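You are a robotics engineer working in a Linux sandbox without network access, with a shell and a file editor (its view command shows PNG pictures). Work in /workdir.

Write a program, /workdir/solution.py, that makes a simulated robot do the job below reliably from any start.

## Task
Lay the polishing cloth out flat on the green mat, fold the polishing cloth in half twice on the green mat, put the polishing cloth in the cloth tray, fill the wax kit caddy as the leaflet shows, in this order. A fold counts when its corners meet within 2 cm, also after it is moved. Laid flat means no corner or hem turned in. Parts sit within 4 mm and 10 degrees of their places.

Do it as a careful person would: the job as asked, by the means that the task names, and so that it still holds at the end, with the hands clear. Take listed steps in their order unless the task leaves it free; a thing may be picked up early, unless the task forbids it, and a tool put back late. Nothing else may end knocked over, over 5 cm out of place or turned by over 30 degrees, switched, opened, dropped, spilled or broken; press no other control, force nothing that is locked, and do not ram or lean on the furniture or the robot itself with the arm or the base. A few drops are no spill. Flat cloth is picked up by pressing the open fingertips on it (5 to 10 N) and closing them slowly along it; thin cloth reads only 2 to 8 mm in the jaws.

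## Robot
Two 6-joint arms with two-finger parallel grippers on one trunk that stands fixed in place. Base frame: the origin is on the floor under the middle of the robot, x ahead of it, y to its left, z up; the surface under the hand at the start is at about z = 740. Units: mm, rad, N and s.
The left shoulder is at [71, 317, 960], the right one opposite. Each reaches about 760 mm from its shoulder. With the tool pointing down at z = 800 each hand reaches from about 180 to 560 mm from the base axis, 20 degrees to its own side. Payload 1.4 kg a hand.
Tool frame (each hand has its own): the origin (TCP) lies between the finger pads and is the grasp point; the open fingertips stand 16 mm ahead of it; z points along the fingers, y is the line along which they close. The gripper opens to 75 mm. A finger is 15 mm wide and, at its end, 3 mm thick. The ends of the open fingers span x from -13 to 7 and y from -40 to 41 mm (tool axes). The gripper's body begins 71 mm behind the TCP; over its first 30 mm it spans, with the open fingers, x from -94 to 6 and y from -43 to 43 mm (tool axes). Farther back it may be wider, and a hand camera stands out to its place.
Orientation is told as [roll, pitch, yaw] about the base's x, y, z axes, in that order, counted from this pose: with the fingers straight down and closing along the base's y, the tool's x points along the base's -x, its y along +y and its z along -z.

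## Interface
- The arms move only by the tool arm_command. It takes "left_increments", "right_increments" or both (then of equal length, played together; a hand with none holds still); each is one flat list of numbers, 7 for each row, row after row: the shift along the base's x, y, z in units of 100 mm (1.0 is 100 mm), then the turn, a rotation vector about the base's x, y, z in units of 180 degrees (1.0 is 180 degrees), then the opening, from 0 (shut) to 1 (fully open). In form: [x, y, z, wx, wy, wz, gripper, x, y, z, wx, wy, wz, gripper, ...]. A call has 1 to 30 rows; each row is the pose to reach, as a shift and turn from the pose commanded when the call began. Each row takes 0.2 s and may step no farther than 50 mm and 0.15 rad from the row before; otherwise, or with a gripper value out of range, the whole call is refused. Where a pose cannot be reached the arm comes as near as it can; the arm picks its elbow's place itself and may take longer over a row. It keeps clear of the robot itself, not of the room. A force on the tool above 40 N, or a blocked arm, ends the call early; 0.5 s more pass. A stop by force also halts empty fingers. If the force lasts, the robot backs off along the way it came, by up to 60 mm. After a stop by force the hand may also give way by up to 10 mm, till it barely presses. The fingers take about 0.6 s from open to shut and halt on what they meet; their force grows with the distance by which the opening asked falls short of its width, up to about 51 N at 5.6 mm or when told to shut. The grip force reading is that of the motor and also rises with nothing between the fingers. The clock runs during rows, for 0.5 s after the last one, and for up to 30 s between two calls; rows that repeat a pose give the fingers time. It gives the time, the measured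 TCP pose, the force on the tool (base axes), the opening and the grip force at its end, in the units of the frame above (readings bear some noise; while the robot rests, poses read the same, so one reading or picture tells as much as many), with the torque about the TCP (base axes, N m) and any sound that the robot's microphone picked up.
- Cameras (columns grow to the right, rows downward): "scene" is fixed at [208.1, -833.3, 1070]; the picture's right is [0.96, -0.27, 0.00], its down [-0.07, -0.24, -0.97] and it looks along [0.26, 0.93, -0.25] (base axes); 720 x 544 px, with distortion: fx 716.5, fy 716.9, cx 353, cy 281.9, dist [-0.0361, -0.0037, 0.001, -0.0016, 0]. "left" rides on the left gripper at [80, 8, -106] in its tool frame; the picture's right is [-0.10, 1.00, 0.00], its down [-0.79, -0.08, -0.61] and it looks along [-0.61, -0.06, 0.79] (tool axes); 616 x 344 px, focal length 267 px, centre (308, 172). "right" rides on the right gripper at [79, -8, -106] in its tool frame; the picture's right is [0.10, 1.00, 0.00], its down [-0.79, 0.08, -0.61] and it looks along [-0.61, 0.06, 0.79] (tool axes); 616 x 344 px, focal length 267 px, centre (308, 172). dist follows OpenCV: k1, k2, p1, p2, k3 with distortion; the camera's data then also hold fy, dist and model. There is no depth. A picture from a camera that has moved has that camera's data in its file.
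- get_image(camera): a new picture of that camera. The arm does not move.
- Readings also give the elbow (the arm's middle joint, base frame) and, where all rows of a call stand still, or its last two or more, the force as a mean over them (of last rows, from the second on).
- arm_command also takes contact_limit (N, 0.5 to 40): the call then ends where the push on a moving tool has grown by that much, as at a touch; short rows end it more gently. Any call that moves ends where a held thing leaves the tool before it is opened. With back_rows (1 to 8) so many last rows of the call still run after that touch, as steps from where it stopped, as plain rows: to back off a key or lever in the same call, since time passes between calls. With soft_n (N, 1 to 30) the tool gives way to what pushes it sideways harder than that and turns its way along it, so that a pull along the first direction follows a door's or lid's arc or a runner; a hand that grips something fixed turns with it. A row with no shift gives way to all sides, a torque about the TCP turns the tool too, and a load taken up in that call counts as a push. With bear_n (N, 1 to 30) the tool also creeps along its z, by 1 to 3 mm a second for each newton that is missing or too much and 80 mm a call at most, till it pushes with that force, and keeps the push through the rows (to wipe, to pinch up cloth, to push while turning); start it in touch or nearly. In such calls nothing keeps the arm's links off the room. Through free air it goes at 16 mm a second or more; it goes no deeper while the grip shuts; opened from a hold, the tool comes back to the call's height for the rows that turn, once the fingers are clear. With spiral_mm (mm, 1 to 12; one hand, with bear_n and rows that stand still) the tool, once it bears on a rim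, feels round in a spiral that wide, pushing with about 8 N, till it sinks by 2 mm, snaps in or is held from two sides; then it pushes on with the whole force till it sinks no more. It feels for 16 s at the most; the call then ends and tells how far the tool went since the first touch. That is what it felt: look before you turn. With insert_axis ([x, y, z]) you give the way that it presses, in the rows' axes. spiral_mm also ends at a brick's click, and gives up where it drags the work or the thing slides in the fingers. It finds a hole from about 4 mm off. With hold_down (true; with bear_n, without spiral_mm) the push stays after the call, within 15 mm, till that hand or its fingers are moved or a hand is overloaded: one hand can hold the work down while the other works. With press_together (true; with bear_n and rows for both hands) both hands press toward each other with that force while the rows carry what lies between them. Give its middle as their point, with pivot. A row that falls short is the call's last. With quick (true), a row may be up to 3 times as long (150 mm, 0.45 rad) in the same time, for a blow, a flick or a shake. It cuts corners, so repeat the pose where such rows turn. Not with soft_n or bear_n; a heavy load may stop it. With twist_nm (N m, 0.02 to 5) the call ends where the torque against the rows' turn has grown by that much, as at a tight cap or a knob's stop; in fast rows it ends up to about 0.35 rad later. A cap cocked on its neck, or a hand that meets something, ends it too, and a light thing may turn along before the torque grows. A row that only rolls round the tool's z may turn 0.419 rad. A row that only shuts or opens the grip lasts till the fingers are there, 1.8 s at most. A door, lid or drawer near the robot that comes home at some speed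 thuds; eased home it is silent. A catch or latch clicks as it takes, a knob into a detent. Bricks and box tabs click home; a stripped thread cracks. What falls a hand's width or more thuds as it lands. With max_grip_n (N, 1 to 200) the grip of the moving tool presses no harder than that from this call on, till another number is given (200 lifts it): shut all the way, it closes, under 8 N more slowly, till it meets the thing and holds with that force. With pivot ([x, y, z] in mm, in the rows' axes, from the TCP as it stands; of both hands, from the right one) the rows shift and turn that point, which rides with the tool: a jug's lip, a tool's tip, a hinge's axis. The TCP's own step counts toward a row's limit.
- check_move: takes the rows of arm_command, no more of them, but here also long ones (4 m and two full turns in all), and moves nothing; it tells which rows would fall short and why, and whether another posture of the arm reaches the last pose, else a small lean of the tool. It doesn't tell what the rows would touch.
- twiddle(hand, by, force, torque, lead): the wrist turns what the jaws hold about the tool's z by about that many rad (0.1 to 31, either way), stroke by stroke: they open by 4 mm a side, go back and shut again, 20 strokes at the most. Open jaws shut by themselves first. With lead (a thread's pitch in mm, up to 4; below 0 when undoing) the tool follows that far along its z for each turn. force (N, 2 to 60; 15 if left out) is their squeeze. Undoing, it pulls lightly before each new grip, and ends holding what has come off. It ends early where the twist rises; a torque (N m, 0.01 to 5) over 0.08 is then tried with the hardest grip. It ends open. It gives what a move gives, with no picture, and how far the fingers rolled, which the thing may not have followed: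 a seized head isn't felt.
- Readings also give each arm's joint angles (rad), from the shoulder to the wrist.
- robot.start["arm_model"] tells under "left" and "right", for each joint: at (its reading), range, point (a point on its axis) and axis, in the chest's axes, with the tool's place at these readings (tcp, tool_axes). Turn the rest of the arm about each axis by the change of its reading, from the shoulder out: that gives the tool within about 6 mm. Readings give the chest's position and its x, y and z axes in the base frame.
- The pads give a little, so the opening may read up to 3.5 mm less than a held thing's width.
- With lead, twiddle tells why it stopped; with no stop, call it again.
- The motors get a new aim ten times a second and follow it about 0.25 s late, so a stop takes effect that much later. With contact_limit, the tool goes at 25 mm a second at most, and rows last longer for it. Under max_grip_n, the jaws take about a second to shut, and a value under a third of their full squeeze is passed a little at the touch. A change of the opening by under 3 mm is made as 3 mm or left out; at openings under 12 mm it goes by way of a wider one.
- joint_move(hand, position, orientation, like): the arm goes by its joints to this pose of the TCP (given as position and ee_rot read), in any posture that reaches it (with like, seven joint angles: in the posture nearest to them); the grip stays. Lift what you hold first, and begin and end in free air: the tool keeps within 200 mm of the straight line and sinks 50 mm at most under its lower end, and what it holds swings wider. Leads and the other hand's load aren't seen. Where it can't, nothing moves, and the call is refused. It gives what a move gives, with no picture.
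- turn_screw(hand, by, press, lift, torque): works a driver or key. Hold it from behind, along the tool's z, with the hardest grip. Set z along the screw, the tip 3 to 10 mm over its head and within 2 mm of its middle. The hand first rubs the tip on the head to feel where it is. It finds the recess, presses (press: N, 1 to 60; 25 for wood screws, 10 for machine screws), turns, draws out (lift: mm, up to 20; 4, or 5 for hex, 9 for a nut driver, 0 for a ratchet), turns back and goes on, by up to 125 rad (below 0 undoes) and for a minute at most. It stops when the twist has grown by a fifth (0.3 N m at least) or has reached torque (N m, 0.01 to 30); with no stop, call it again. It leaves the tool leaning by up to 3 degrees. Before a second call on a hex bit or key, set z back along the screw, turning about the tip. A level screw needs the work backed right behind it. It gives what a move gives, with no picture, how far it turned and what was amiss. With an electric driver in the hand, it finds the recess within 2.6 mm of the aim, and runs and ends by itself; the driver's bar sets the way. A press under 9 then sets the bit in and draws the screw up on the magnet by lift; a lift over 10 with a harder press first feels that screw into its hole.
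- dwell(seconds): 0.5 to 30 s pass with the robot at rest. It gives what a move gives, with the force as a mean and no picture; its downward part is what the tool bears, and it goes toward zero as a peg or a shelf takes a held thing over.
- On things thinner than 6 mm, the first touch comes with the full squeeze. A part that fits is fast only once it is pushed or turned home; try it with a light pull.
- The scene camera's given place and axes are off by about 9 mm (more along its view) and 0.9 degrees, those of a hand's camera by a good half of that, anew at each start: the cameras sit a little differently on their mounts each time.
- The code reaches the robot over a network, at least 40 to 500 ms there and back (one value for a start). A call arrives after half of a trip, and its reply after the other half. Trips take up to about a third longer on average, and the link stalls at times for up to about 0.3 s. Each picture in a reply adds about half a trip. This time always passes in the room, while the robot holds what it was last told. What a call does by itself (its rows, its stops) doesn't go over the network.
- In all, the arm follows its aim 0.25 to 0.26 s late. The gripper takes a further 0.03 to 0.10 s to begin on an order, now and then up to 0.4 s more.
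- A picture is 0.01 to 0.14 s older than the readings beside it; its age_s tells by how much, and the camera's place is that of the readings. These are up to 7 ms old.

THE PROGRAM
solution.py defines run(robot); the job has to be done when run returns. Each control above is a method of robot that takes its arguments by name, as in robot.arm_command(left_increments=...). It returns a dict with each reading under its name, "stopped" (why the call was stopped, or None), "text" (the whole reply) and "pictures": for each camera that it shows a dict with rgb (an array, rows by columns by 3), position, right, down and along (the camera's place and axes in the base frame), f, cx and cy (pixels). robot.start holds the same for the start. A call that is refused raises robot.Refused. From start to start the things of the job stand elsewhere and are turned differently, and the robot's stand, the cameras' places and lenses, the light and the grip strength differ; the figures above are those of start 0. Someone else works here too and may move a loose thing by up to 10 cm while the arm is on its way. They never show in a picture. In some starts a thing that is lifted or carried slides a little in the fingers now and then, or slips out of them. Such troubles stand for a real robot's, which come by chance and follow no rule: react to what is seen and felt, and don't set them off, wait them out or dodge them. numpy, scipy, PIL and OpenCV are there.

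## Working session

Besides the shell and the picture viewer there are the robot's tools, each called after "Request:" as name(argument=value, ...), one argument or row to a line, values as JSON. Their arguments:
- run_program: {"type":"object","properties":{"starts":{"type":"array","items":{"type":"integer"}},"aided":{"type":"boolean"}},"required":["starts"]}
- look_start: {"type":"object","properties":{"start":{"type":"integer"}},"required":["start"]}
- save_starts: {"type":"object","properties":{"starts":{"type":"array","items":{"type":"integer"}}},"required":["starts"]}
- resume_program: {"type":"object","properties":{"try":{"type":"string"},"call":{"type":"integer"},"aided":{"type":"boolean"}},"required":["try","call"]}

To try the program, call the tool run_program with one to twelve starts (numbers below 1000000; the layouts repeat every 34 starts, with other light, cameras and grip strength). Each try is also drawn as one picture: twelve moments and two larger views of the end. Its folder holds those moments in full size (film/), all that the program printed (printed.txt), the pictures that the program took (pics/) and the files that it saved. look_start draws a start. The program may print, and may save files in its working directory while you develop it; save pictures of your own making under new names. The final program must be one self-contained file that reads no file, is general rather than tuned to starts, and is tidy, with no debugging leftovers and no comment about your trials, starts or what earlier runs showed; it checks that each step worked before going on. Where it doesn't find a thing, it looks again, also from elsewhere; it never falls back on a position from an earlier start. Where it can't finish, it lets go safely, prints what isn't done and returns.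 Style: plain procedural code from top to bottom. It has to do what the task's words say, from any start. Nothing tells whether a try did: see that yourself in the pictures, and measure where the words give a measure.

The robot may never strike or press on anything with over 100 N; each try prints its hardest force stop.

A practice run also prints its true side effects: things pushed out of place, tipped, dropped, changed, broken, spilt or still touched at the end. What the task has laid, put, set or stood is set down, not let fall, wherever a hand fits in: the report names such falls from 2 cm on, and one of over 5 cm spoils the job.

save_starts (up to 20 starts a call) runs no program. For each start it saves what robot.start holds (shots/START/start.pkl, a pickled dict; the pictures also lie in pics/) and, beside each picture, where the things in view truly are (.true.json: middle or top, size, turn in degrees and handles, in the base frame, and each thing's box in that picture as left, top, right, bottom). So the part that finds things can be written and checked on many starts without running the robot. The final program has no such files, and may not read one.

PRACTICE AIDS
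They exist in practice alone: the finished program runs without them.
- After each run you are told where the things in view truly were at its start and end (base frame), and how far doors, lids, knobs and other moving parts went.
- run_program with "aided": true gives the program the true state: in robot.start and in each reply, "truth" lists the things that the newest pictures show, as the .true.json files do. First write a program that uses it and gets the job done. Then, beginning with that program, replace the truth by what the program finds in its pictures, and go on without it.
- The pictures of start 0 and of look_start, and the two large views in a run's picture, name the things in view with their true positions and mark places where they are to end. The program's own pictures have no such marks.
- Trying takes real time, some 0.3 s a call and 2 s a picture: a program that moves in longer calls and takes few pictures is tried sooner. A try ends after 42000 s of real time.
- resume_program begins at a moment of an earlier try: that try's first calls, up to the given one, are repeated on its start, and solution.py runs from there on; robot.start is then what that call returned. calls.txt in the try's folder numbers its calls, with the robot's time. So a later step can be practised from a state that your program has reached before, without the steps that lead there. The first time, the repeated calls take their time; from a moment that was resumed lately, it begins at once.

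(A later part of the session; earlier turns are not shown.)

```bash
cd /workdir; for s in 136 142 147 162 163 165 169; do echo == $s; grep -E "ACT fold2|BITE|ACT arch" runs/038_start$s/log.txt | cut -c1-170 | head -14; done; cat dev/v19.py
```

```text
== 136
 362.3  2013 ACT fold2 left 1.1083466105184816 [('l', 0, 65, -32), ('r', 0, 65, 36), ('f', 0, 65, 4)]
 373.7  2049 BITE left 15.044749214249212 aside -4.054484598131505
 375.3  2063 BITE left 32.55493947279041 aside -1.90390339881774
 382.2  2095 BITE left 2.517996618863024 aside -1.3711814139730538
 386.9  2111 BITE left 5.163829178942564 aside -0.3620670921738174
 409.8  2279 ACT arch 1.25 22.5
== 142
 701.4  3395 ACT fold2 left 1.0281731102837746 [('l', 0, 39, -28), ('r', 0, 39, 40), ('f', 0, 39, 4)]
 719.2  3449 BITE left 13.704838733753625 aside -0.7115068718638738
 723.4  3499 BITE left 29.518342770505782 aside 0.9614821330644648
 732.8  3568 BITE left 2.9794346350077685 aside -1.8200260655567544
 738.7  3606 BITE left 4.88908383207936 aside -2.055705407160482
 771.3  3845 ACT arch -4.0 31.0
== 147
 381.5  2156 ACT fold2 left 1.0268369537219637 [('l', 0, 38, -28), ('r', 0, 38, 40), ('f', 0, 38, 4)]
 391.1  2178 BITE left 16.35755192640483 aside 0.09111563600263757
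 394.0  2201 BITE left 30.27536126085603 aside 0.8232105908266164
 400.5  2232 BITE left 1.1928711777189855 aside 0.32966230528049795
 405.5  2253 BITE left 6.471826080054443 aside 2.425066373088489
 446.2  2556 ACT arch -0.25 29.0
== 162
 746.4  4165 ACT fold2 left 1.1779542304830668 [('l', 0, 64, -32), ('r', 0, 64, 36), ('f', 0, 64, 4)]
 760.3  4216 BITE left 16.74496297042095 aside -0.8877439878576682
 761.9  4241 BITE left 25.836076184990233 aside -0.18914960426982685
 763.2  4263 BITE left 33.422083706220356 aside -0.9572197521589839
 770.0  4332 BITE left 0.758388905548367 aside -2.2902946905123422
 774.5  4368 BITE left 4.050199622720003 aside -1.7548617495305014
 812.8  4718 ACT arch 3.25 23.0
== 163
 391.7  2037 ACT fold2 left 1.137001632546166 [('l', 0, 65, -32), ('r', 0, 65, 36), ('f', 0, 65, 4)]
 405.7  2068 BITE left 10.645348931914144 aside -1.8975057993267141
 407.3  2078 BITE left 29.38602582697368 aside -1.5321442841623474
 414.0  2106 BITE left -1.7982459041126027 aside -2.860328462375699
 418.5  2120 BITE left 5.340216681312134 aside -0.7926748179395521
 442.2  2263 ACT arch 1.75 22.0
== 165
 681.9  3905 ACT fold2 left 1.4837969239365316 [('l', 0, 65, -24), ('r', 0, 65, 40), ('f', 0, 65, 4)]
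 694.8  3950 BITE left 11.629790708540428 aside -0.7815296959406758
 696.6  3972 BITE left 23.569402113533485 aside -0.30591472266605024
 697.8  3990 BITE left 30.111848734637462 aside -0.6760119259865756
 704.8  4047 BITE left -1.2152237469224252 aside -4.002929988323871
 708.7  4076 BITE left 5.104141064592527 aside -1.1616576200815836
 731.4  4359 ACT arch 3.75 25.0
== 169
 773.8  3968 ACT fold2 left 1.1910171789149286 [('l', 0, 62, -32), ('r', 0, 62, 36), ('f', 0, 62, 4)]
 789.7  4019 BITE left 15.22199340065123 aside -2.2805986935913882
 792.3  4049 BITE left 28.918118185815707 aside 0.8542759825150562
 801.1  4116 BITE left 1.3904300648751033 aside 0.3546991364629496
 807.3  4151 BITE left 5.616436877164065 aside -0.1134340566217569
 838.2  4491 ACT arch 2.5 22.0
# python3 v19.py RUN s:pic,.. cols scale : raw pictures
from load import *
ims=[]; cache={}
for item in sys.argv[2].split(','):
    s,n=item.split(':'); n=int(n)
    if s not in cache: cache={s:load(f'{sys.argv[1]}_start{s}')}
    v=cache[s][n-1]; ims.append(label(np.clip(v['rgb']*1.5,0,255),item+' '+str(v.get('tag'))))
show(ims,int(sys.argv[3]),scale=float(sys.argv[4]))
```

```bash
cd /workdir; sed -n 305,367p runs/038_start148/log.txt | cut -c1-210; sed -n 345,362p runs/038_start137/log.txt | cut -c1-250
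```

```text
 377.8  2133 ACT fold2 left 1.4720249207527316 [('l', 0, 66, -28), ('r', 0, 66, 40), ('f', 0, 66, -4)]
 383.6  2140   right 22 rows to [ 237.2 -468.7 1056.4] off [ 0.2  0.5 -1.1] F [3.8, -3.1, 5.0] w 75.0  
 388.1  2147   left 19 rows to [463.  -61.9 801.8] off [ 1.3 -3.4  4. ] F [-10.3, 8.0, 0.1] w 55.9  
 388.1  2148   picture 52 left MB 298 
 388.1  2148 EDGE left [ 0.   0.   0.   0.   0.   0.   0.   0.   0.  -0.5 -0.5 -0.5 -0.5  0.   0.5  0.5  1.   1. ]
 389.5  2150   left 2 rows to [463.  -61.9 773.8] off [-1.2 -2.2  0.1] F [7.2, -6.1, 0.5] w 55.9  
 390.5  2151   settle [array([-1.2, -1.9,  0.7])]
 391.4  2153   settle [array([-2. ,  1.1, -5.3])]
 393.0  2161   left 4 rows to [463.  -61.9 761.8] off [-3.   0.4 -1.2] F [-4.9, 4.4, 10.0] w 55.9  
 393.0  2163   picture 53 left MB 298 
 393.0  2166   picture 54 left MB 298 
 393.0  2166 EDGE left [2.5 2.5 2.  1.5 1.5 1.  0.5 0.5 0.5 0.5 1.  1.5 2.  2.5]
 393.0  2166 BITE left 14.185425162316061 aside -3.1553588320025043
 395.0  2177   left 4 rows to [454.8 -80.1 761.8] off [-1.3  1.5  0.3] F [-8.5, 11.9, 6.3] w 55.9  
 395.0  2179   picture 55 left MB 298 
 395.0  2181   picture 56 left MB 298 
 395.0  2181 EDGE left [4.5 4.5 4.5 4.5 4.5 4.5 4.5 4.5 4.5 4.5 4.5 4.5 5.  6.  6.5]
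 395.0  2181 BITE left 29.441198507533095 aside -2.1190401875785905
 397.6  2194   left 7 rows to [452.4 -79.7 761.7] off [3.4 3.6 1.7] F [0.9, 0.8, 2.4] w 55.9  
 399.3  2203   left 5 rows to [466.9 -53.2 773.8] off [-2.2  0.9 -6.5] F [7.6, -5.8, -0.9] w 55.9  
 400.2  2207   settle [array([-2.5,  0.3, -2.9])]
 401.0  2209   settle [array([ 0.7, -0.2,  3.1])]
 402.5  2215   left 4 rows to [466.9 -53.2 761.8] off [-0.9  0.5 -0.7] F [6.1, -3.4, 10.8] w 55.9  
 402.5  2217   picture 57 left MB 298 
 402.5  2219   picture 58 left MB 298 
 402.5  2219 EDGE left [3.5 3.5 3.5 3.5 3.5 3.5 3.5 3.5 3.5 3.5 3.5 3.5 3.5]
 402.5  2219 BITE left 1.8574979323251206 aside -1.1672506039360584
 404.6  2228   left 4 rows to [465.7 -55.9 773.8] off [-0.3  1.5 -0.4] F [-10.6, 7.7, 1.0] w 55.9  
 405.5  2230   settle [array([-0.6, -0.8,  1. ])]
 406.9  2236   left 4 rows to [465.7 -55.9 761.8] off [-1.9  1.3 -1.6] F [-4.1, 3.8, 10.0] w 55.8  
 406.9  2238   picture 59 left MB 298 
 406.9  2241   picture 60 left MB 298 
 406.9  2241 EDGE left [3.5 3.  3.5 3.  3.  3.  3.  3.  3.  3.  3.  3.  3.5 4. ]
 406.9  2241 BITE left 4.910554040662528 aside -2.5187649296170482
 411.5  2277   left 17 rows to [465.6 -55.8 761.8] off [-0.8 -2.  -0.8] F [6.0, -5.0, 9.8] w 2.4  
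 412.7  2289   left 3 rows to [465.6 -55.8 765.8] off [-0.5 -1.5  1.5] F [-8.5, 5.5, -0.3] w 2.2  
 412.7  2291   picture 61 left MB 298 
 412.7  2291 PINCHED [('left', 2.2, 0, 66, -4)]
 412.7  2294 TRUTH hem [[177, 51, 1], [-106, 170, 1], [-133, 169, 3], [193, 26, -2]] open 0.51 top 25.0 sides [307.  27. 356.  30.] diag [332. 332.] spread 356.0
 415.8  2309   left 3 rows to [465.6 -55.8 765.8] off [-0.1 -1.8  2. ] F [-1.3, 0.3, -0.3] w 34.2  
 417.1  2312   left 3 rows to [465.5 -55.8 789.8] off [-2.8 -0.5 -6.2] F [-1.8, 1.4, -1.8] w 34.2  
 418.5  2314   left 4 rows to [461.7 -64.9 790.2] off [-2.5  0.  -5.6] F [9.2, -4.7, -0.6] w 34.2  
 419.6  2318   left 2 rows to [459.5 -70.1 769.2] off [-0.2  2.6 -1.1] F [-4.1, 2.7, 1.3] w 34.2  
 420.4  2321   settle [array([ 0.7, -1.3, -0.5])]
 421.3  2323   settle [array([-0.5, -0.8,  1.9])]
 421.3  2324   picture 62 left MB 298 
 425.7  2342   left 11 rows to [459.4 -70.  769.2] off [-2.7 -1.4 -3. ] F [-3.5, 2.0, 0.9] w 2.4  
 426.9  2348   left 3 rows to [459.4 -70.  771.2] off [-3.  -1.2 -2.9] F [4.4, -3.0, -0.8] w 2.4  
 426.9  2349   picture 63 left MB 298 
 426.9  2349 PINCHED [('left', 2.4, 0, 66, -28)]
 426.9  2352 TRUTH again [[170, 58, 1], [-106, 170, 1], [-133, 169, 3], [193, 25, -2]] open 0.51 top 23.0 sides [298.  27. 356.  40.] diag [323. 332.] spread 356.4
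 429.2  2361   left 5 rows to [465.9 -55.4 786.2] off [-7.1  0.8 -8.8] F [5.6, -2.4, -2.7] w 2.4  
 429.2  2363 TRUTH dragged [[173, 73, 1], [-107, 172, 1], [-133, 169, 3], [193, 25, -2]] open 0.51 top 32.0 sides [297.  26. 356.  52.] diag [321. 334.] spread 356.4
 429.2  2364   picture 64 left MB 298 
 433.8  2382   right 17 rows to [ 417.7 -164.   801.2] off [-0.1  0.6  2.1] F [0.9, -1.0, 2.7] w 50.0  
 433.8  2384   picture 65 right MB 298 
 433.8  2384 EDGE right [13.5 13.5 13.5 13.  13.5 13.5 14.  14.5 15.  14.5 15.  14.5 15.  15. ]
 433.8  2385   picture 66 right MB 298 
 433.8  2385 ACT arch 0.0 3.0
 436.1  2391   left 3 rows to [465.9 -55.4 786.2] off [-5.7  1.3 -8.1] F [1.0, 0.5, -1.0] w 40.3  
 436.1  2392   picture 67 left MB 298 
 437.9  2395   left 4 rows to [465.9 -55.4 861.2] off [-1.7 -0.5 -7.2] F [3.9, -2.4, -2.4] w 40.3  
 437.9  2395 DONE fold_crosswise False
 393.8  1937 BITE left 15.085562439122471 aside -1.6946042451072132
 395.5  1950   left 4 rows to [457.1 -90.1 762.4] off [0.8 4.1 0.4] F [-2.9, 6.4, 6.1] w 55.9  
 396.5  1959   left 2 rows to [456.4 -94.2 762.4] off [0.9 3.9 0.8] F [-3.5, 5.7, 5.6] w 55.9  
 396.5  1960   picture 62 left MB 338 
 396.5  1963   picture 63 left MB 338 
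 396.5  1963 EDGE left [16.5 16.  15.5 14.5 14.  13.  12.5 12.5 12.  12.  12.  12.5 12.5]
 396.5  1963 BITE left 22.53111296437548 aside 0.04352139341994319
 396.5  1963 CUT [False False]
 396.5  1965   picture 64 left MB 338 
 396.5  1967   picture 65 left MB 338 
 396.5  1967 EDGE left [16.5 16.  15.5 14.5 13.5 13.  12.5 12.5 12.  12.  12.  12.5 12.5]
 396.5  1967 BITE left 22.53111296437548 aside 0.04352139341994319
 396.5  1967 CUT [False False]
 396.5  1969   picture 66 left MB 338 
 396.5  1971   picture 67 left MB 338 
 396.5  1971 EDGE left [16.5 16.  15.5 14.5 14.  13.  12.5 12.5 12.  12.  12.5 12.5 12.5]
 396.5  1971 BITE left 22.53111296437548 aside 0.04352139341994319
 399.4  1987   left 7 rows to [456.3 -91.  762.7] off [0.8 1.6 0.9] F [-4.2, 2.6, 1.8] w 55.9  
```

```bash
cd /workdir; grep -n "^def " src/p2_motion.py src/p5_cloth.py src/p1_model.py | cut -c1-150; sed -n '/^def slide_pressing/,/^def /p;/^def press(/,/^def ease/p;/^def pinch_options/,/^def /p' src/p5_cloth.py
```

```text
src/p2_motion.py:3:def hand_points(opening):
src/p2_motion.py:15:def arm_balls(hand, q):
src/p2_motion.py:24:def box_distance(points, box):
src/p2_motion.py:30:def post_distance(out, up):
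src/p2_motion.py:35:def wall_distance(points, box):
src/p2_motion.py:41:def part_distance(points, name, foot, axis):
src/p2_motion.py:47:def trunk_distance(points):
src/p2_motion.py:55:def room_distance(points, ignore=()):
src/p2_motion.py:68:def clearance(hand, q, opening, ignore=(), other=None):
src/p2_motion.py:81:def padded_balls(hand, q):
src/p2_motion.py:91:def arms_gap(hand, q, other):
src/p2_motion.py:100:def goal_pose(hand):
src/p2_motion.py:104:def straight(first, second, count):
src/p2_motion.py:110:def line_rows(hand, start, position, axes, step):
src/p2_motion.py:119:def joint_rows(hand, start, end, step):
src/p2_motion.py:126:def play(paths, grips=None, rest=0, push=0.0, drags=None, **options):
src/p2_motion.py:167:def take_over(hand, q):
src/p2_motion.py:172:def command_afresh(hand):
src/p2_motion.py:188:def between(rows, marks):
src/p2_motion.py:192:def prolonged(rows, count):
src/p2_motion.py:196:def row_effort(hand, rows, step, swing):
src/p2_motion.py:203:def motor_aims(hand, rows, pushes):
src/p2_motion.py:215:def to_increments(hand, aims, grips):
src/p2_motion.py:223:def slide(hand, position, axes=None, step=25.0, grip=None, **options):
src/p2_motion.py:230:def settle(hands, within=1.5, tries=2):
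src/p2_motion.py:249:def raised(hand, q, rise, retreat):
src/p2_motion.py:259:def route(hand, end, opening, ignore=(), step=42.0, load=None):
src/p2_motion.py:293:def leaning(hand, position, axes):
src/p2_motion.py:300:def tilted_postures(hand, positions, leanings, ignore=()):
src/p2_motion.py:310:def carry_rows(hand, positions, axes, ignore=()):
src/p2_motion.py:339:def parted(paths, ignore):
src/p2_motion.py:358:def carry(ways, step, axes=None, ignore=()):
src/p2_motion.py:381:def within_reach(points, axes, way, most):
src/p2_motion.py:393:def travel(hand, end, grip=None, ignore=(), step=42.0, load=None):
src/p2_motion.py:405:def park(hand):
src/p5_cloth.py:3:def pinch_options(hand, points, closing, changes, later=(), opening=RIDGE_OPENING, alone=False):
src/p5_cloth.py:30:def leeway(degrees):
src/p5_cloth.py:34:def best_pair(options, count=40):
src/p5_cloth.py:45:def hover(hand, plan):
src/p5_cloth.py:49:def rows_over(hand, place, axes):
src/p5_cloth.py:59:def press(plans, push, within=9.0):
src/p5_cloth.py:87:def gather(plans, push):
src/p5_cloth.py:99:def pinch(plans, lift=25.0, within=9.0, push=PINCH_PUSH):
src/p5_cloth.py:103:def pick_up(plans, lift, push=PINCH_PUSH):
src/p5_cloth.py:112:def slide_pressing(shifts, passes, opening=None):
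src/p5_cloth.py:134:def ease_off(hands=HANDS):
src/p5_cloth.py:138:def holds():
src/p5_cloth.py:142:def let_go(hands=HANDS, opening=40.0, ignore=()):
src/p5_cloth.py:156:def put_down():
src/p5_cloth.py:165:def mat_way(angle):
src/p5_cloth.py:169:def laying_stops(ends, axes, way, hang, drag, finish=((45, 30), (9, 26), (0, 5))):
src/p5_cloth.py:190:def lift_and_lay(stops, axes):
src/p5_cloth.py:203:def brush(points, shifts):
src/p5_cloth.py:228:def flaw(tip):
src/p5_cloth.py:233:def later_turns(course, toward):
src/p5_cloth.py:237:def tail_options(hand, tip, course, deeper):
src/p5_cloth.py:247:def corner_options(hand, tip, guide, course, deeper):
src/p5_cloth.py:258:def take_tip(hand, tips, options):
src/p5_cloth.py:277:def course_of(name, middle, way, span):
src/p5_cloth.py:283:def lay(courses, way, hang, drag, **finish):
src/p5_cloth.py:294:def near_x(least):
src/p5_cloth.py:299:def triangle_place(depth):
src/p5_cloth.py:306:def fetch_back(outline):
src/p5_cloth.py:319:def draw_out(outline, tips):
src/p5_cloth.py:349:def peaks_among(tips, middle, way):
src/p5_cloth.py:355:def take_peaks(middle, way, courses):
src/p5_cloth.py:384:def nearest_hem():
src/p5_cloth.py:389:def hem_courses(span=LONG - 20):
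src/p5_cloth.py:394:def touching_down(hand, way, run):
src/p5_cloth.py:412:def lay_by_hem():
src/p5_cloth.py:430:def open_up(outline, tips):
src/p5_cloth.py:460:def corners_of(outline):
src/p5_cloth.py:466:def lies_flat(outline, overhang):
src/p5_cloth.py:477:def depth_of(outline):
src/p5_cloth.py:483:def pull_taut(outline):
src/p1_model.py:63:def log(*words):  #DEV
src/p1_model.py:70:def turn(axis, angle):
src/p1_model.py:82:def spun(vector):
src/p1_model.py:86:def turn_between(first, second):
src/p1_model.py:90:def apply(matrix, vector):
src/p1_model.py:94:def length(vector):
src/p1_model.py:98:def unit(vector):
src/p1_model.py:103:def bearing(vector):
src/p1_model.py:107:def heading(angle):
src/p1_model.py:111:def wrapped(angle):
src/p1_model.py:115:def across(vector):
src/p1_model.py:119:def at_height(xy, z):
src/p1_model.py:124:def combinations(*choices):
src/p1_model.py:129:def tool_turn(yaw, tilt=0.0, side=0.0, spin=0.0):
src/p1_model.py:136:def chain(hand, q):
src/p1_model.py:152:def solve_chain(hand, position, axes):
src/p1_model.py:168:def gravity_torque(hand, q):
src/p1_model.py:177:def yielding(hand, q, force, point=(0.0, 0.0, TIP_AHEAD)):
src/p1_model.py:183:def errors_of(name):
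src/p1_model.py:187:def joint_error(hand, q):
src/p1_model.py:192:def true_pose(hand, q, sense=0.0):
src/p1_model.py:200:def motor_angles(hand, position, axes):
src/p1_model.py:207:def slack(q):
src/p1_model.py:213:def camera_pose(hand, position, axes):
src/p1_model.py:218:def read_angles(hand):
src/p1_model.py:223:def read_sense(hand):
src/p1_model.py:227:def tool_pose(hand):
src/p1_model.py:231:def jaw_width(hand):
src/p1_model.py:235:def wake(robot):
src/p1_model.py:252:def given_axes(picture):
def pinch_options(hand, points, closing, changes, later=(), opening=RIDGE_OPENING, alone=False):
    """Ways to gather a ridge round a point, with the jaws closing along a bearing or changed from it; the best first.

    later lists where the hand is to go with the cloth and by how much it is to turn it till then.
    """
    index, flip, tilt = combinations(np.arange(len(changes)), [0, np.pi], np.arange(-40, 43, 4) * DEG)
    change, point = changes[index], np.broadcast_to(points, (len(changes), 2))[index]
    yaw = closing + change + flip - np.pi / 2
    axes = tool_turn(yaw, tilt)
    places = at_height(point, MAT_Z + 2.5) - apply(axes, np.c_[5.5 * np.clip(tilt * 20, -1, 1), 0 * tilt, 0 * tilt + TIP_AHEAD])
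    q = np.array([motor_angles(hand, places + rise * UP, axes) for rise in (0, 45)])
    cost = 0.7 * np.abs(tilt) + np.abs(change) * (opening > 0) + 0.15 * np.abs(q[0, :, 5])
    for xy, turning in later:
        cost += 1.5 / len(later) * np.maximum(np.abs(wrapped(yaw + turning - bearing(xy - SHOULDER[hand][:2]))) - 1.75, 0)
    usable = np.nonzero((slack(q).min(0) > 0.01) & (slack(q[0] + yielding(hand, q[0], -PINCH_PUSH * UP)) > -0.02))[0]
    gap = np.zeros(0)
    if len(usable):
        gap = clearance(hand, q[:, usable], opening + 8, ("arm",)).min(0)
        if OTHER[hand] in state["holding"] and not alone:
            gap = np.minimum(gap, arms_gap(hand, q[:, usable], state["goal"][OTHER[hand]]).min(0))
    cost[usable] += np.maximum(25 - gap, 0) / 25
    return [{"cost": cost[k], "point": point[k], "place": places[k], "axes": axes[k], "opening": opening, "yaw": yaw[k], "tilt": tilt[k],
             "change": change[k],  #DEV
             "q": q[0, k], "fingers": point[k] + np.outer([-opening / 2, opening / 2], heading(closing + change[k]))}
            for k in sorted(usable[gap > 4], key=lambda k: cost[k])]


def leeway(degrees):
def press(plans, push, within=9.0):
    """Set the fingertips down on the cloth, and once more if they come to stand too far from their places."""
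    for hand in sorted(plans, key=lambda name: name != near_hand()):
        plan = state["holding"][hand] = plans[hand]
        if length(goal_pose(hand)[0] - plan["place"]) > 45 and not hover(hand, plan):
            return False
    aims = {hand: plan["place"] for hand, plan in plans.items()}
    for _ in range(2):
        for _ in range(2):
            play({hand: rows_over(hand, aim, plans[hand]["axes"]) for hand, aim in aims.items()})
            astray = [hand for hand in aims if length(tool_pose(hand)[0] - goal_pose(hand)[0]) > 8]
            if not astray:
                break
            log("ASTRAY", astray)  #DEV
            for hand in astray:
                command_afresh(hand)
        settle(aims, 1.5, 2)
        play({hand: motor_angles(hand, *straight(goal_pose(hand), (aim, plans[hand]["axes"]), 2)) for hand, aim in aims.items()},
             rest=2, push=push * np.array([0, 0.2, 0.6, 1]))
        misses = {hand: at_height(tool_pose(hand)[0] - plans[hand]["place"], 0) for hand in aims}
        aims = {hand: aims[hand] - 0.6 * miss for hand, miss in misses.items() if length(miss) > within}
        if not aims:
            break
    for hand in plans:  #DEV
        look(hand)["tag"] = "pinch"  #DEV
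    return True


def gather(plans, push):
    """Close the pressing fingers slowly along the cloth, with a plan's shift if it has one. Gives the hands' last poses."""
    poses = {hand: (goal_pose(hand)[0] + plan.get("shift", 0), plan["axes"]) for hand, plan in plans.items()}
    for _ in range(3):
        counts = {hand: max(int(jaw_width(hand) / 3.9), 1) for hand in plans}
        if play({hand: motor_angles(hand, *straight(goal_pose(hand), poses[hand], count)) for hand, count in counts.items()},
                {hand: np.linspace(jaw_width(hand), 0, count + 1)[1:] for hand, count in counts.items()},
                rest=3, push=push * (1 + 0.05 * (-1) ** np.arange(max(counts.values()) + 3))):
            break
    return poses


def pinch(plans, lift=25.0, within=9.0, push=PINCH_PUSH):
    return press(plans, push, within) and pick_up(plans, lift, push)


def pick_up(plans, lift, push=PINCH_PUSH):
    """Gather a ridge between the pressing fingers and lift it a little. Tells whether every hand holds cloth."""
    play({hand: motor_angles(hand, place + np.outer([0, 0.4, 1], lift * UP), axes) for hand, (place, axes) in gather(plans, push).items()})
    for hand in list(plans) * state.get("detail", 0):  #DEV
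        look(hand)["tag"] = "lifted"  #DEV
    log("PINCHED", [(hand, jaw_width(hand), int(plan["change"] / DEG), int(plan["yaw"] / DEG), int(plan["tilt"] / DEG)) for hand, plan in plans.items()])  #DEV
    return holds()


def slide_pressing(shifts, passes, opening=None):
def slide_pressing(shifts, passes, opening=None):
    """Slide the pressing fingertips along the mat; they may open meanwhile. Further passes make up for what friction holds back."""
    """Slide the pressing fingertips along the mat; they may open meanwhile. Further passes make up for what friction holds back."""
    poses = {hand: goal_pose(hand) for hand in shifts}
    poses = {hand: goal_pose(hand) for hand in shifts}
    aims = {hand: poses[hand][0] + at_height(shift, 0) for hand, shift in shifts.items()}
    aims = {hand: poses[hand][0] + at_height(shift, 0) for hand, shift in shifts.items()}
    ends, count = dict(aims), 7 if opening else int(max(length(shift) for shift in shifts.values()) / 9) + 2
    ends, count = dict(aims), 7 if opening else int(max(length(shift) for shift in shifts.values()) / 9) + 2
    grips = opening and {hand: np.linspace(0, opening, count + 1)[1:] for hand in shifts}
    grips = opening and {hand: np.linspace(0, opening, count + 1)[1:] for hand in shifts}
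    for _ in range(passes):
    for _ in range(passes):
        rows = {hand: motor_angles(hand, *straight(goal_pose(hand), (aim, poses[hand][1]), count)) for hand, aim in aims.items()}
        rows = {hand: motor_angles(hand, *straight(goal_pose(hand), (aim, poses[hand][1]), count)) for hand, aim in aims.items()}
        free = np.cumprod(np.all([(slack(q) > 0) & (clearance(hand, q, 10.0, ("arm",)) > -2) for hand, q in rows.items()], 0)) > 0
        free = np.cumprod(np.all([(slack(q) > 0) & (clearance(hand, q, 10.0, ("arm",)) > -2) for hand, q in rows.items()], 0)) > 0
        if not free.all():  #DEV
        if not free.all():  #DEV
            log("CUT", free)  #DEV
            log("CUT", free)  #DEV
        drags = {hand: 0.4 * unit(shift) for hand, shift in shifts.items()}
        drags = {hand: 0.4 * unit(shift) for hand, shift in shifts.items()}
        if not (free.any() and play({hand: q[free] for hand, q in rows.items()}, grips, 0, BRUSH_PUSH, drags) and free.all()):
        if not (free.any() and play({hand: q[free] for hand, q in rows.items()}, grips, 0, BRUSH_PUSH, drags) and free.all()):
            break
            break
        short = {hand: (end - tool_pose(hand)[0])[:2] for hand, end in ends.items()}
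        short = {hand: (end - tool_pose(hand)[0])[:2] for hand, end in ends.items()}
        aims, count = {hand: aim + at_height(np.clip(short[hand], -10, 10), 0) for hand, aim in aims.items()}, 2
        aims, count = {hand: aim + at_height(np.clip(short[hand], -10, 10), 0) for hand, aim in aims.items()}, 2
        if max(map(length, short.values())) < 4:
        if max(map(length, short.values())) < 4:
            break
            break
    for hand in shifts:  #DEV
    for hand in shifts:  #DEV
        look(hand)["tag"] = "slid"  #DEV
        look(hand)["tag"] = "slid"  #DEV




def ease_off(hands=HANDS):
def ease_off(hands=HANDS):
```

```bash
cd /workdir/dev; python3 v19.py 038 148:54,148:56,148:60,148:61,148:63,148:64 2 1.3 >/dev/null 2>&1; grep -n "picture" ../runs/038_start136/log.txt | awk '$2>2040 && $2<2290' | cut -c1-60 | head -20; grep -E "TRUTH (hem|again|dragged|rim)" ../runs/038_start{136,137,148,147,142,162,163,165,169}/log.txt | cut -c17-150
```

```text
t136/log.txt: 392.2  2146 TRUTH hem [[-113, 110, 2], [180, -15, 5], [181, -18, 6], [-111, 110, 5]] open 0.48 top 30.0 sides [319.   3.
t136/log.txt: 403.7  2215 TRUTH again [[-111, 110, 3], [179, -15, 6], [178, -15, 7], [-107, 109, 5]] open 0.48 top 22.0 sides [316.   
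t136/log.txt: 405.5  2232 TRUTH dragged [[-113, 111, 3], [180, -16, 6], [179, -17, 8], [-108, 110, 5]] open 0.46 top 38.0 sides [319. 
t136/log.txt: 418.0  2360 TRUTH rim [[-111, 111, 3], [179, -16, 6], [178, -17, 7], [-107, 110, 5]] open 0.46 top 40.0 sides [317.   2.
t137/log.txt: 414.7  2066 TRUTH hem [[117, 72, 2], [-158, 211, 1], [-205, 195, 1], [128, 61, 1]] open 0.51 top 23.0 sides [308.  50. 3
t137/log.txt: 425.6  2107 TRUTH again [[114, 75, 2], [-158, 211, 1], [-205, 195, 1], [128, 61, 1]] open 0.5 top 21.0 sides [304.  50. 
t137/log.txt: 427.5  2118 TRUTH dragged [[116, 93, 1], [-163, 215, 0], [-205, 195, 1], [127, 60, 1]] open 0.52 top 33.0 sides [305.  4
t137/log.txt: 803.9  4322 TRUTH hem [[-207, 192, -1], [123, 53, 6], [115, 80, 4], [-173, 197, 5]] open 0.5 top 24.0 sides [358.  28. 3
t137/log.txt: 820.5  4445 TRUTH again [[-207, 192, -1], [123, 53, 6], [114, 81, 4], [-173, 197, 5]] open 0.5 top 22.0 sides [358.  29.
t137/log.txt: 822.6  4466 TRUTH dragged [[-208, 192, -2], [123, 53, 6], [116, 95, 1], [-173, 199, 4]] open 0.5 top 31.0 sides [359.  4
t148/log.txt: 412.7  2294 TRUTH hem [[177, 51, 1], [-106, 170, 1], [-133, 169, 3], [193, 26, -2]] open 0.51 top 25.0 sides [307.  27. 
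t148/log.txt: 426.9  2352 TRUTH again [[170, 58, 1], [-106, 170, 1], [-133, 169, 3], [193, 25, -2]] open 0.51 top 23.0 sides [298.  27
t148/log.txt: 429.2  2363 TRUTH dragged [[173, 73, 1], [-107, 172, 1], [-133, 169, 3], [193, 25, -2]] open 0.51 top 32.0 sides [297.  
t148/log.txt: 840.3  4949 TRUTH hem [[-105, 175, 7], [171, 46, 6], [198, 26, 1], [-132, 167, 2]] open 0.51 top 28.0 sides [305.  34. 3
t148/log.txt: 853.7  5019 TRUTH again [[-106, 173, 11], [169, 47, 6], [198, 26, 1], [-132, 167, 2]] open 0.5 top 23.0 sides [303.  36.
t148/log.txt: 855.9  5037 TRUTH dragged [[-108, 179, 13], [167, 52, 6], [198, 26, 1], [-132, 167, 2]] open 0.49 top 32.0 sides [303.  
t147/log.txt: 411.1  2306 TRUTH hem [[-50, 155, 1], [156, -87, 1], [155, -89, 3], [-49, 155, 5]] open 0.49 top 29.0 sides [318.   3. 3
t147/log.txt: 438.1  2462 TRUTH again [[-50, 154, 1], [155, -86, 1], [153, -86, 3], [-47, 153, 5]] open 0.49 top 24.0 sides [316.   3.
t147/log.txt: 440.1  2484 TRUTH dragged [[-49, 153, 1], [156, -88, 1], [154, -88, 3], [-46, 153, 5]] open 0.46 top 44.0 sides [316.   
t147/log.txt: 455.1  2637 TRUTH rim [[-49, 153, 1], [153, -91, 1], [151, -90, 3], [-45, 152, 5]] open 0.46 top 44.0 sides [317.   3. 3
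t142/log.txt: 745.7  3674 TRUTH hem [[192, -87, 4], [-20, 155, 3], [-21, 157, 1], [189, -83, 0]] open 0.49 top 27.0 sides [322.   3. 3
t142/log.txt: 761.9  3777 TRUTH again [[190, -84, 7], [-15, 152, 2], [-18, 154, 1], [189, -82, 0]] open 0.48 top 21.0 sides [313.   4.
t142/log.txt: 765.0  3796 TRUTH dragged [[192, -87, 7], [-11, 152, 2], [-15, 154, 1], [190, -84, -2]] open 0.47 top 42.0 sides [314.  
t142/log.txt: 787.0  3992 TRUTH rim [[189, -87, 5], [-11, 151, 2], [-15, 153, 1], [189, -85, 0]] open 0.45 top 42.0 sides [311.   5. 3
t162/log.txt: 780.0  4438 TRUTH hem [[187, 10, 9], [-101, 147, 4], [-100, 149, 3], [185, 13, 1]] open 0.49 top 29.0 sides [319.   2. 3
t162/log.txt: 806.5  4645 TRUTH again [[185, 12, 9], [-98, 147, 4], [-100, 149, 3], [184, 13, 1]] open 0.48 top 23.0 sides [314.   3. 
t162/log.txt: 808.3  4661 TRUTH dragged [[184, 12, 9], [-101, 148, 5], [-103, 150, 4], [184, 13, 1]] open 0.47 top 33.0 sides [316.   
t162/log.txt: 826.0  4891 TRUTH rim [[184, 11, 9], [-102, 148, 5], [-103, 150, 4], [183, 13, 1]] open 0.46 top 36.0 sides [317.   2. 3
t163/log.txt: 423.8  2155 TRUTH hem [[165, 23, 3], [-119, 140, 7], [-125, 145, 6], [161, 25, 2]] open 0.48 top 31.0 sides [307.   8. 3
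t163/log.txt: 436.3  2219 TRUTH again [[164, 23, 4], [-113, 139, 7], [-125, 145, 5], [160, 25, 3]] open 0.48 top 26.0 sides [300.  14.
t163/log.txt: 438.2  2233 TRUTH dragged [[166, 22, 3], [-104, 143, 6], [-117, 147, 5], [162, 25, 2]] open 0.46 top 46.0 sides [296.  1
t163/log.txt: 451.2  2330 TRUTH rim [[167, 20, 3], [-104, 143, 6], [-117, 147, 6], [162, 24, 2]] open 0.46 top 45.0 sides [298.  14. 3
t165/log.txt: 714.2  4136 TRUTH hem [[138, 51, 5], [-161, 178, 2], [-159, 177, 1], [136, 54, 4]] open 0.49 top 27.0 sides [325.   2. 3
t165/log.txt: 725.0  4254 TRUTH again [[137, 51, 5], [-153, 177, 2], [-155, 177, 1], [135, 53, 4]] open 0.48 top 25.0 sides [316.   2.
t165/log.txt: 726.9  4286 TRUTH dragged [[137, 50, 5], [-155, 178, 2], [-157, 178, 1], [135, 52, 4]] open 0.47 top 35.0 sides [319.   
t165/log.txt: 740.0  4493 TRUTH rim [[135, 48, 6], [-154, 178, 2], [-156, 178, 1], [134, 51, 5]] open 0.46 top 37.0 sides [317.   2. 3
t169/log.txt: 814.0  4241 TRUTH hem [[185, 10, 1], [-97, 148, 2], [-100, 151, 4], [184, 6, 2]] open 0.49 top 31.0 sides [314.   5. 319
t169/log.txt: 830.3  4397 TRUTH again [[177, 17, 1], [-97, 148, 1], [-92, 151, 5], [174, 17, 3]] open 0.48 top 32.0 sides [304.   7. 2
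t169/log.txt: 833.0  4426 TRUTH dragged [[178, 17, 1], [-86, 150, 1], [-82, 154, 4], [176, 16, 3]] open 0.45 top 41.0 sides [296.   6.
t169/log.txt: 849.0  4600 TRUTH rim [[178, 14, 1], [-85, 150, 1], [-83, 153, 5], [174, 13, 3]] open 0.44 top 42.0 sides [296.   5. 293
```

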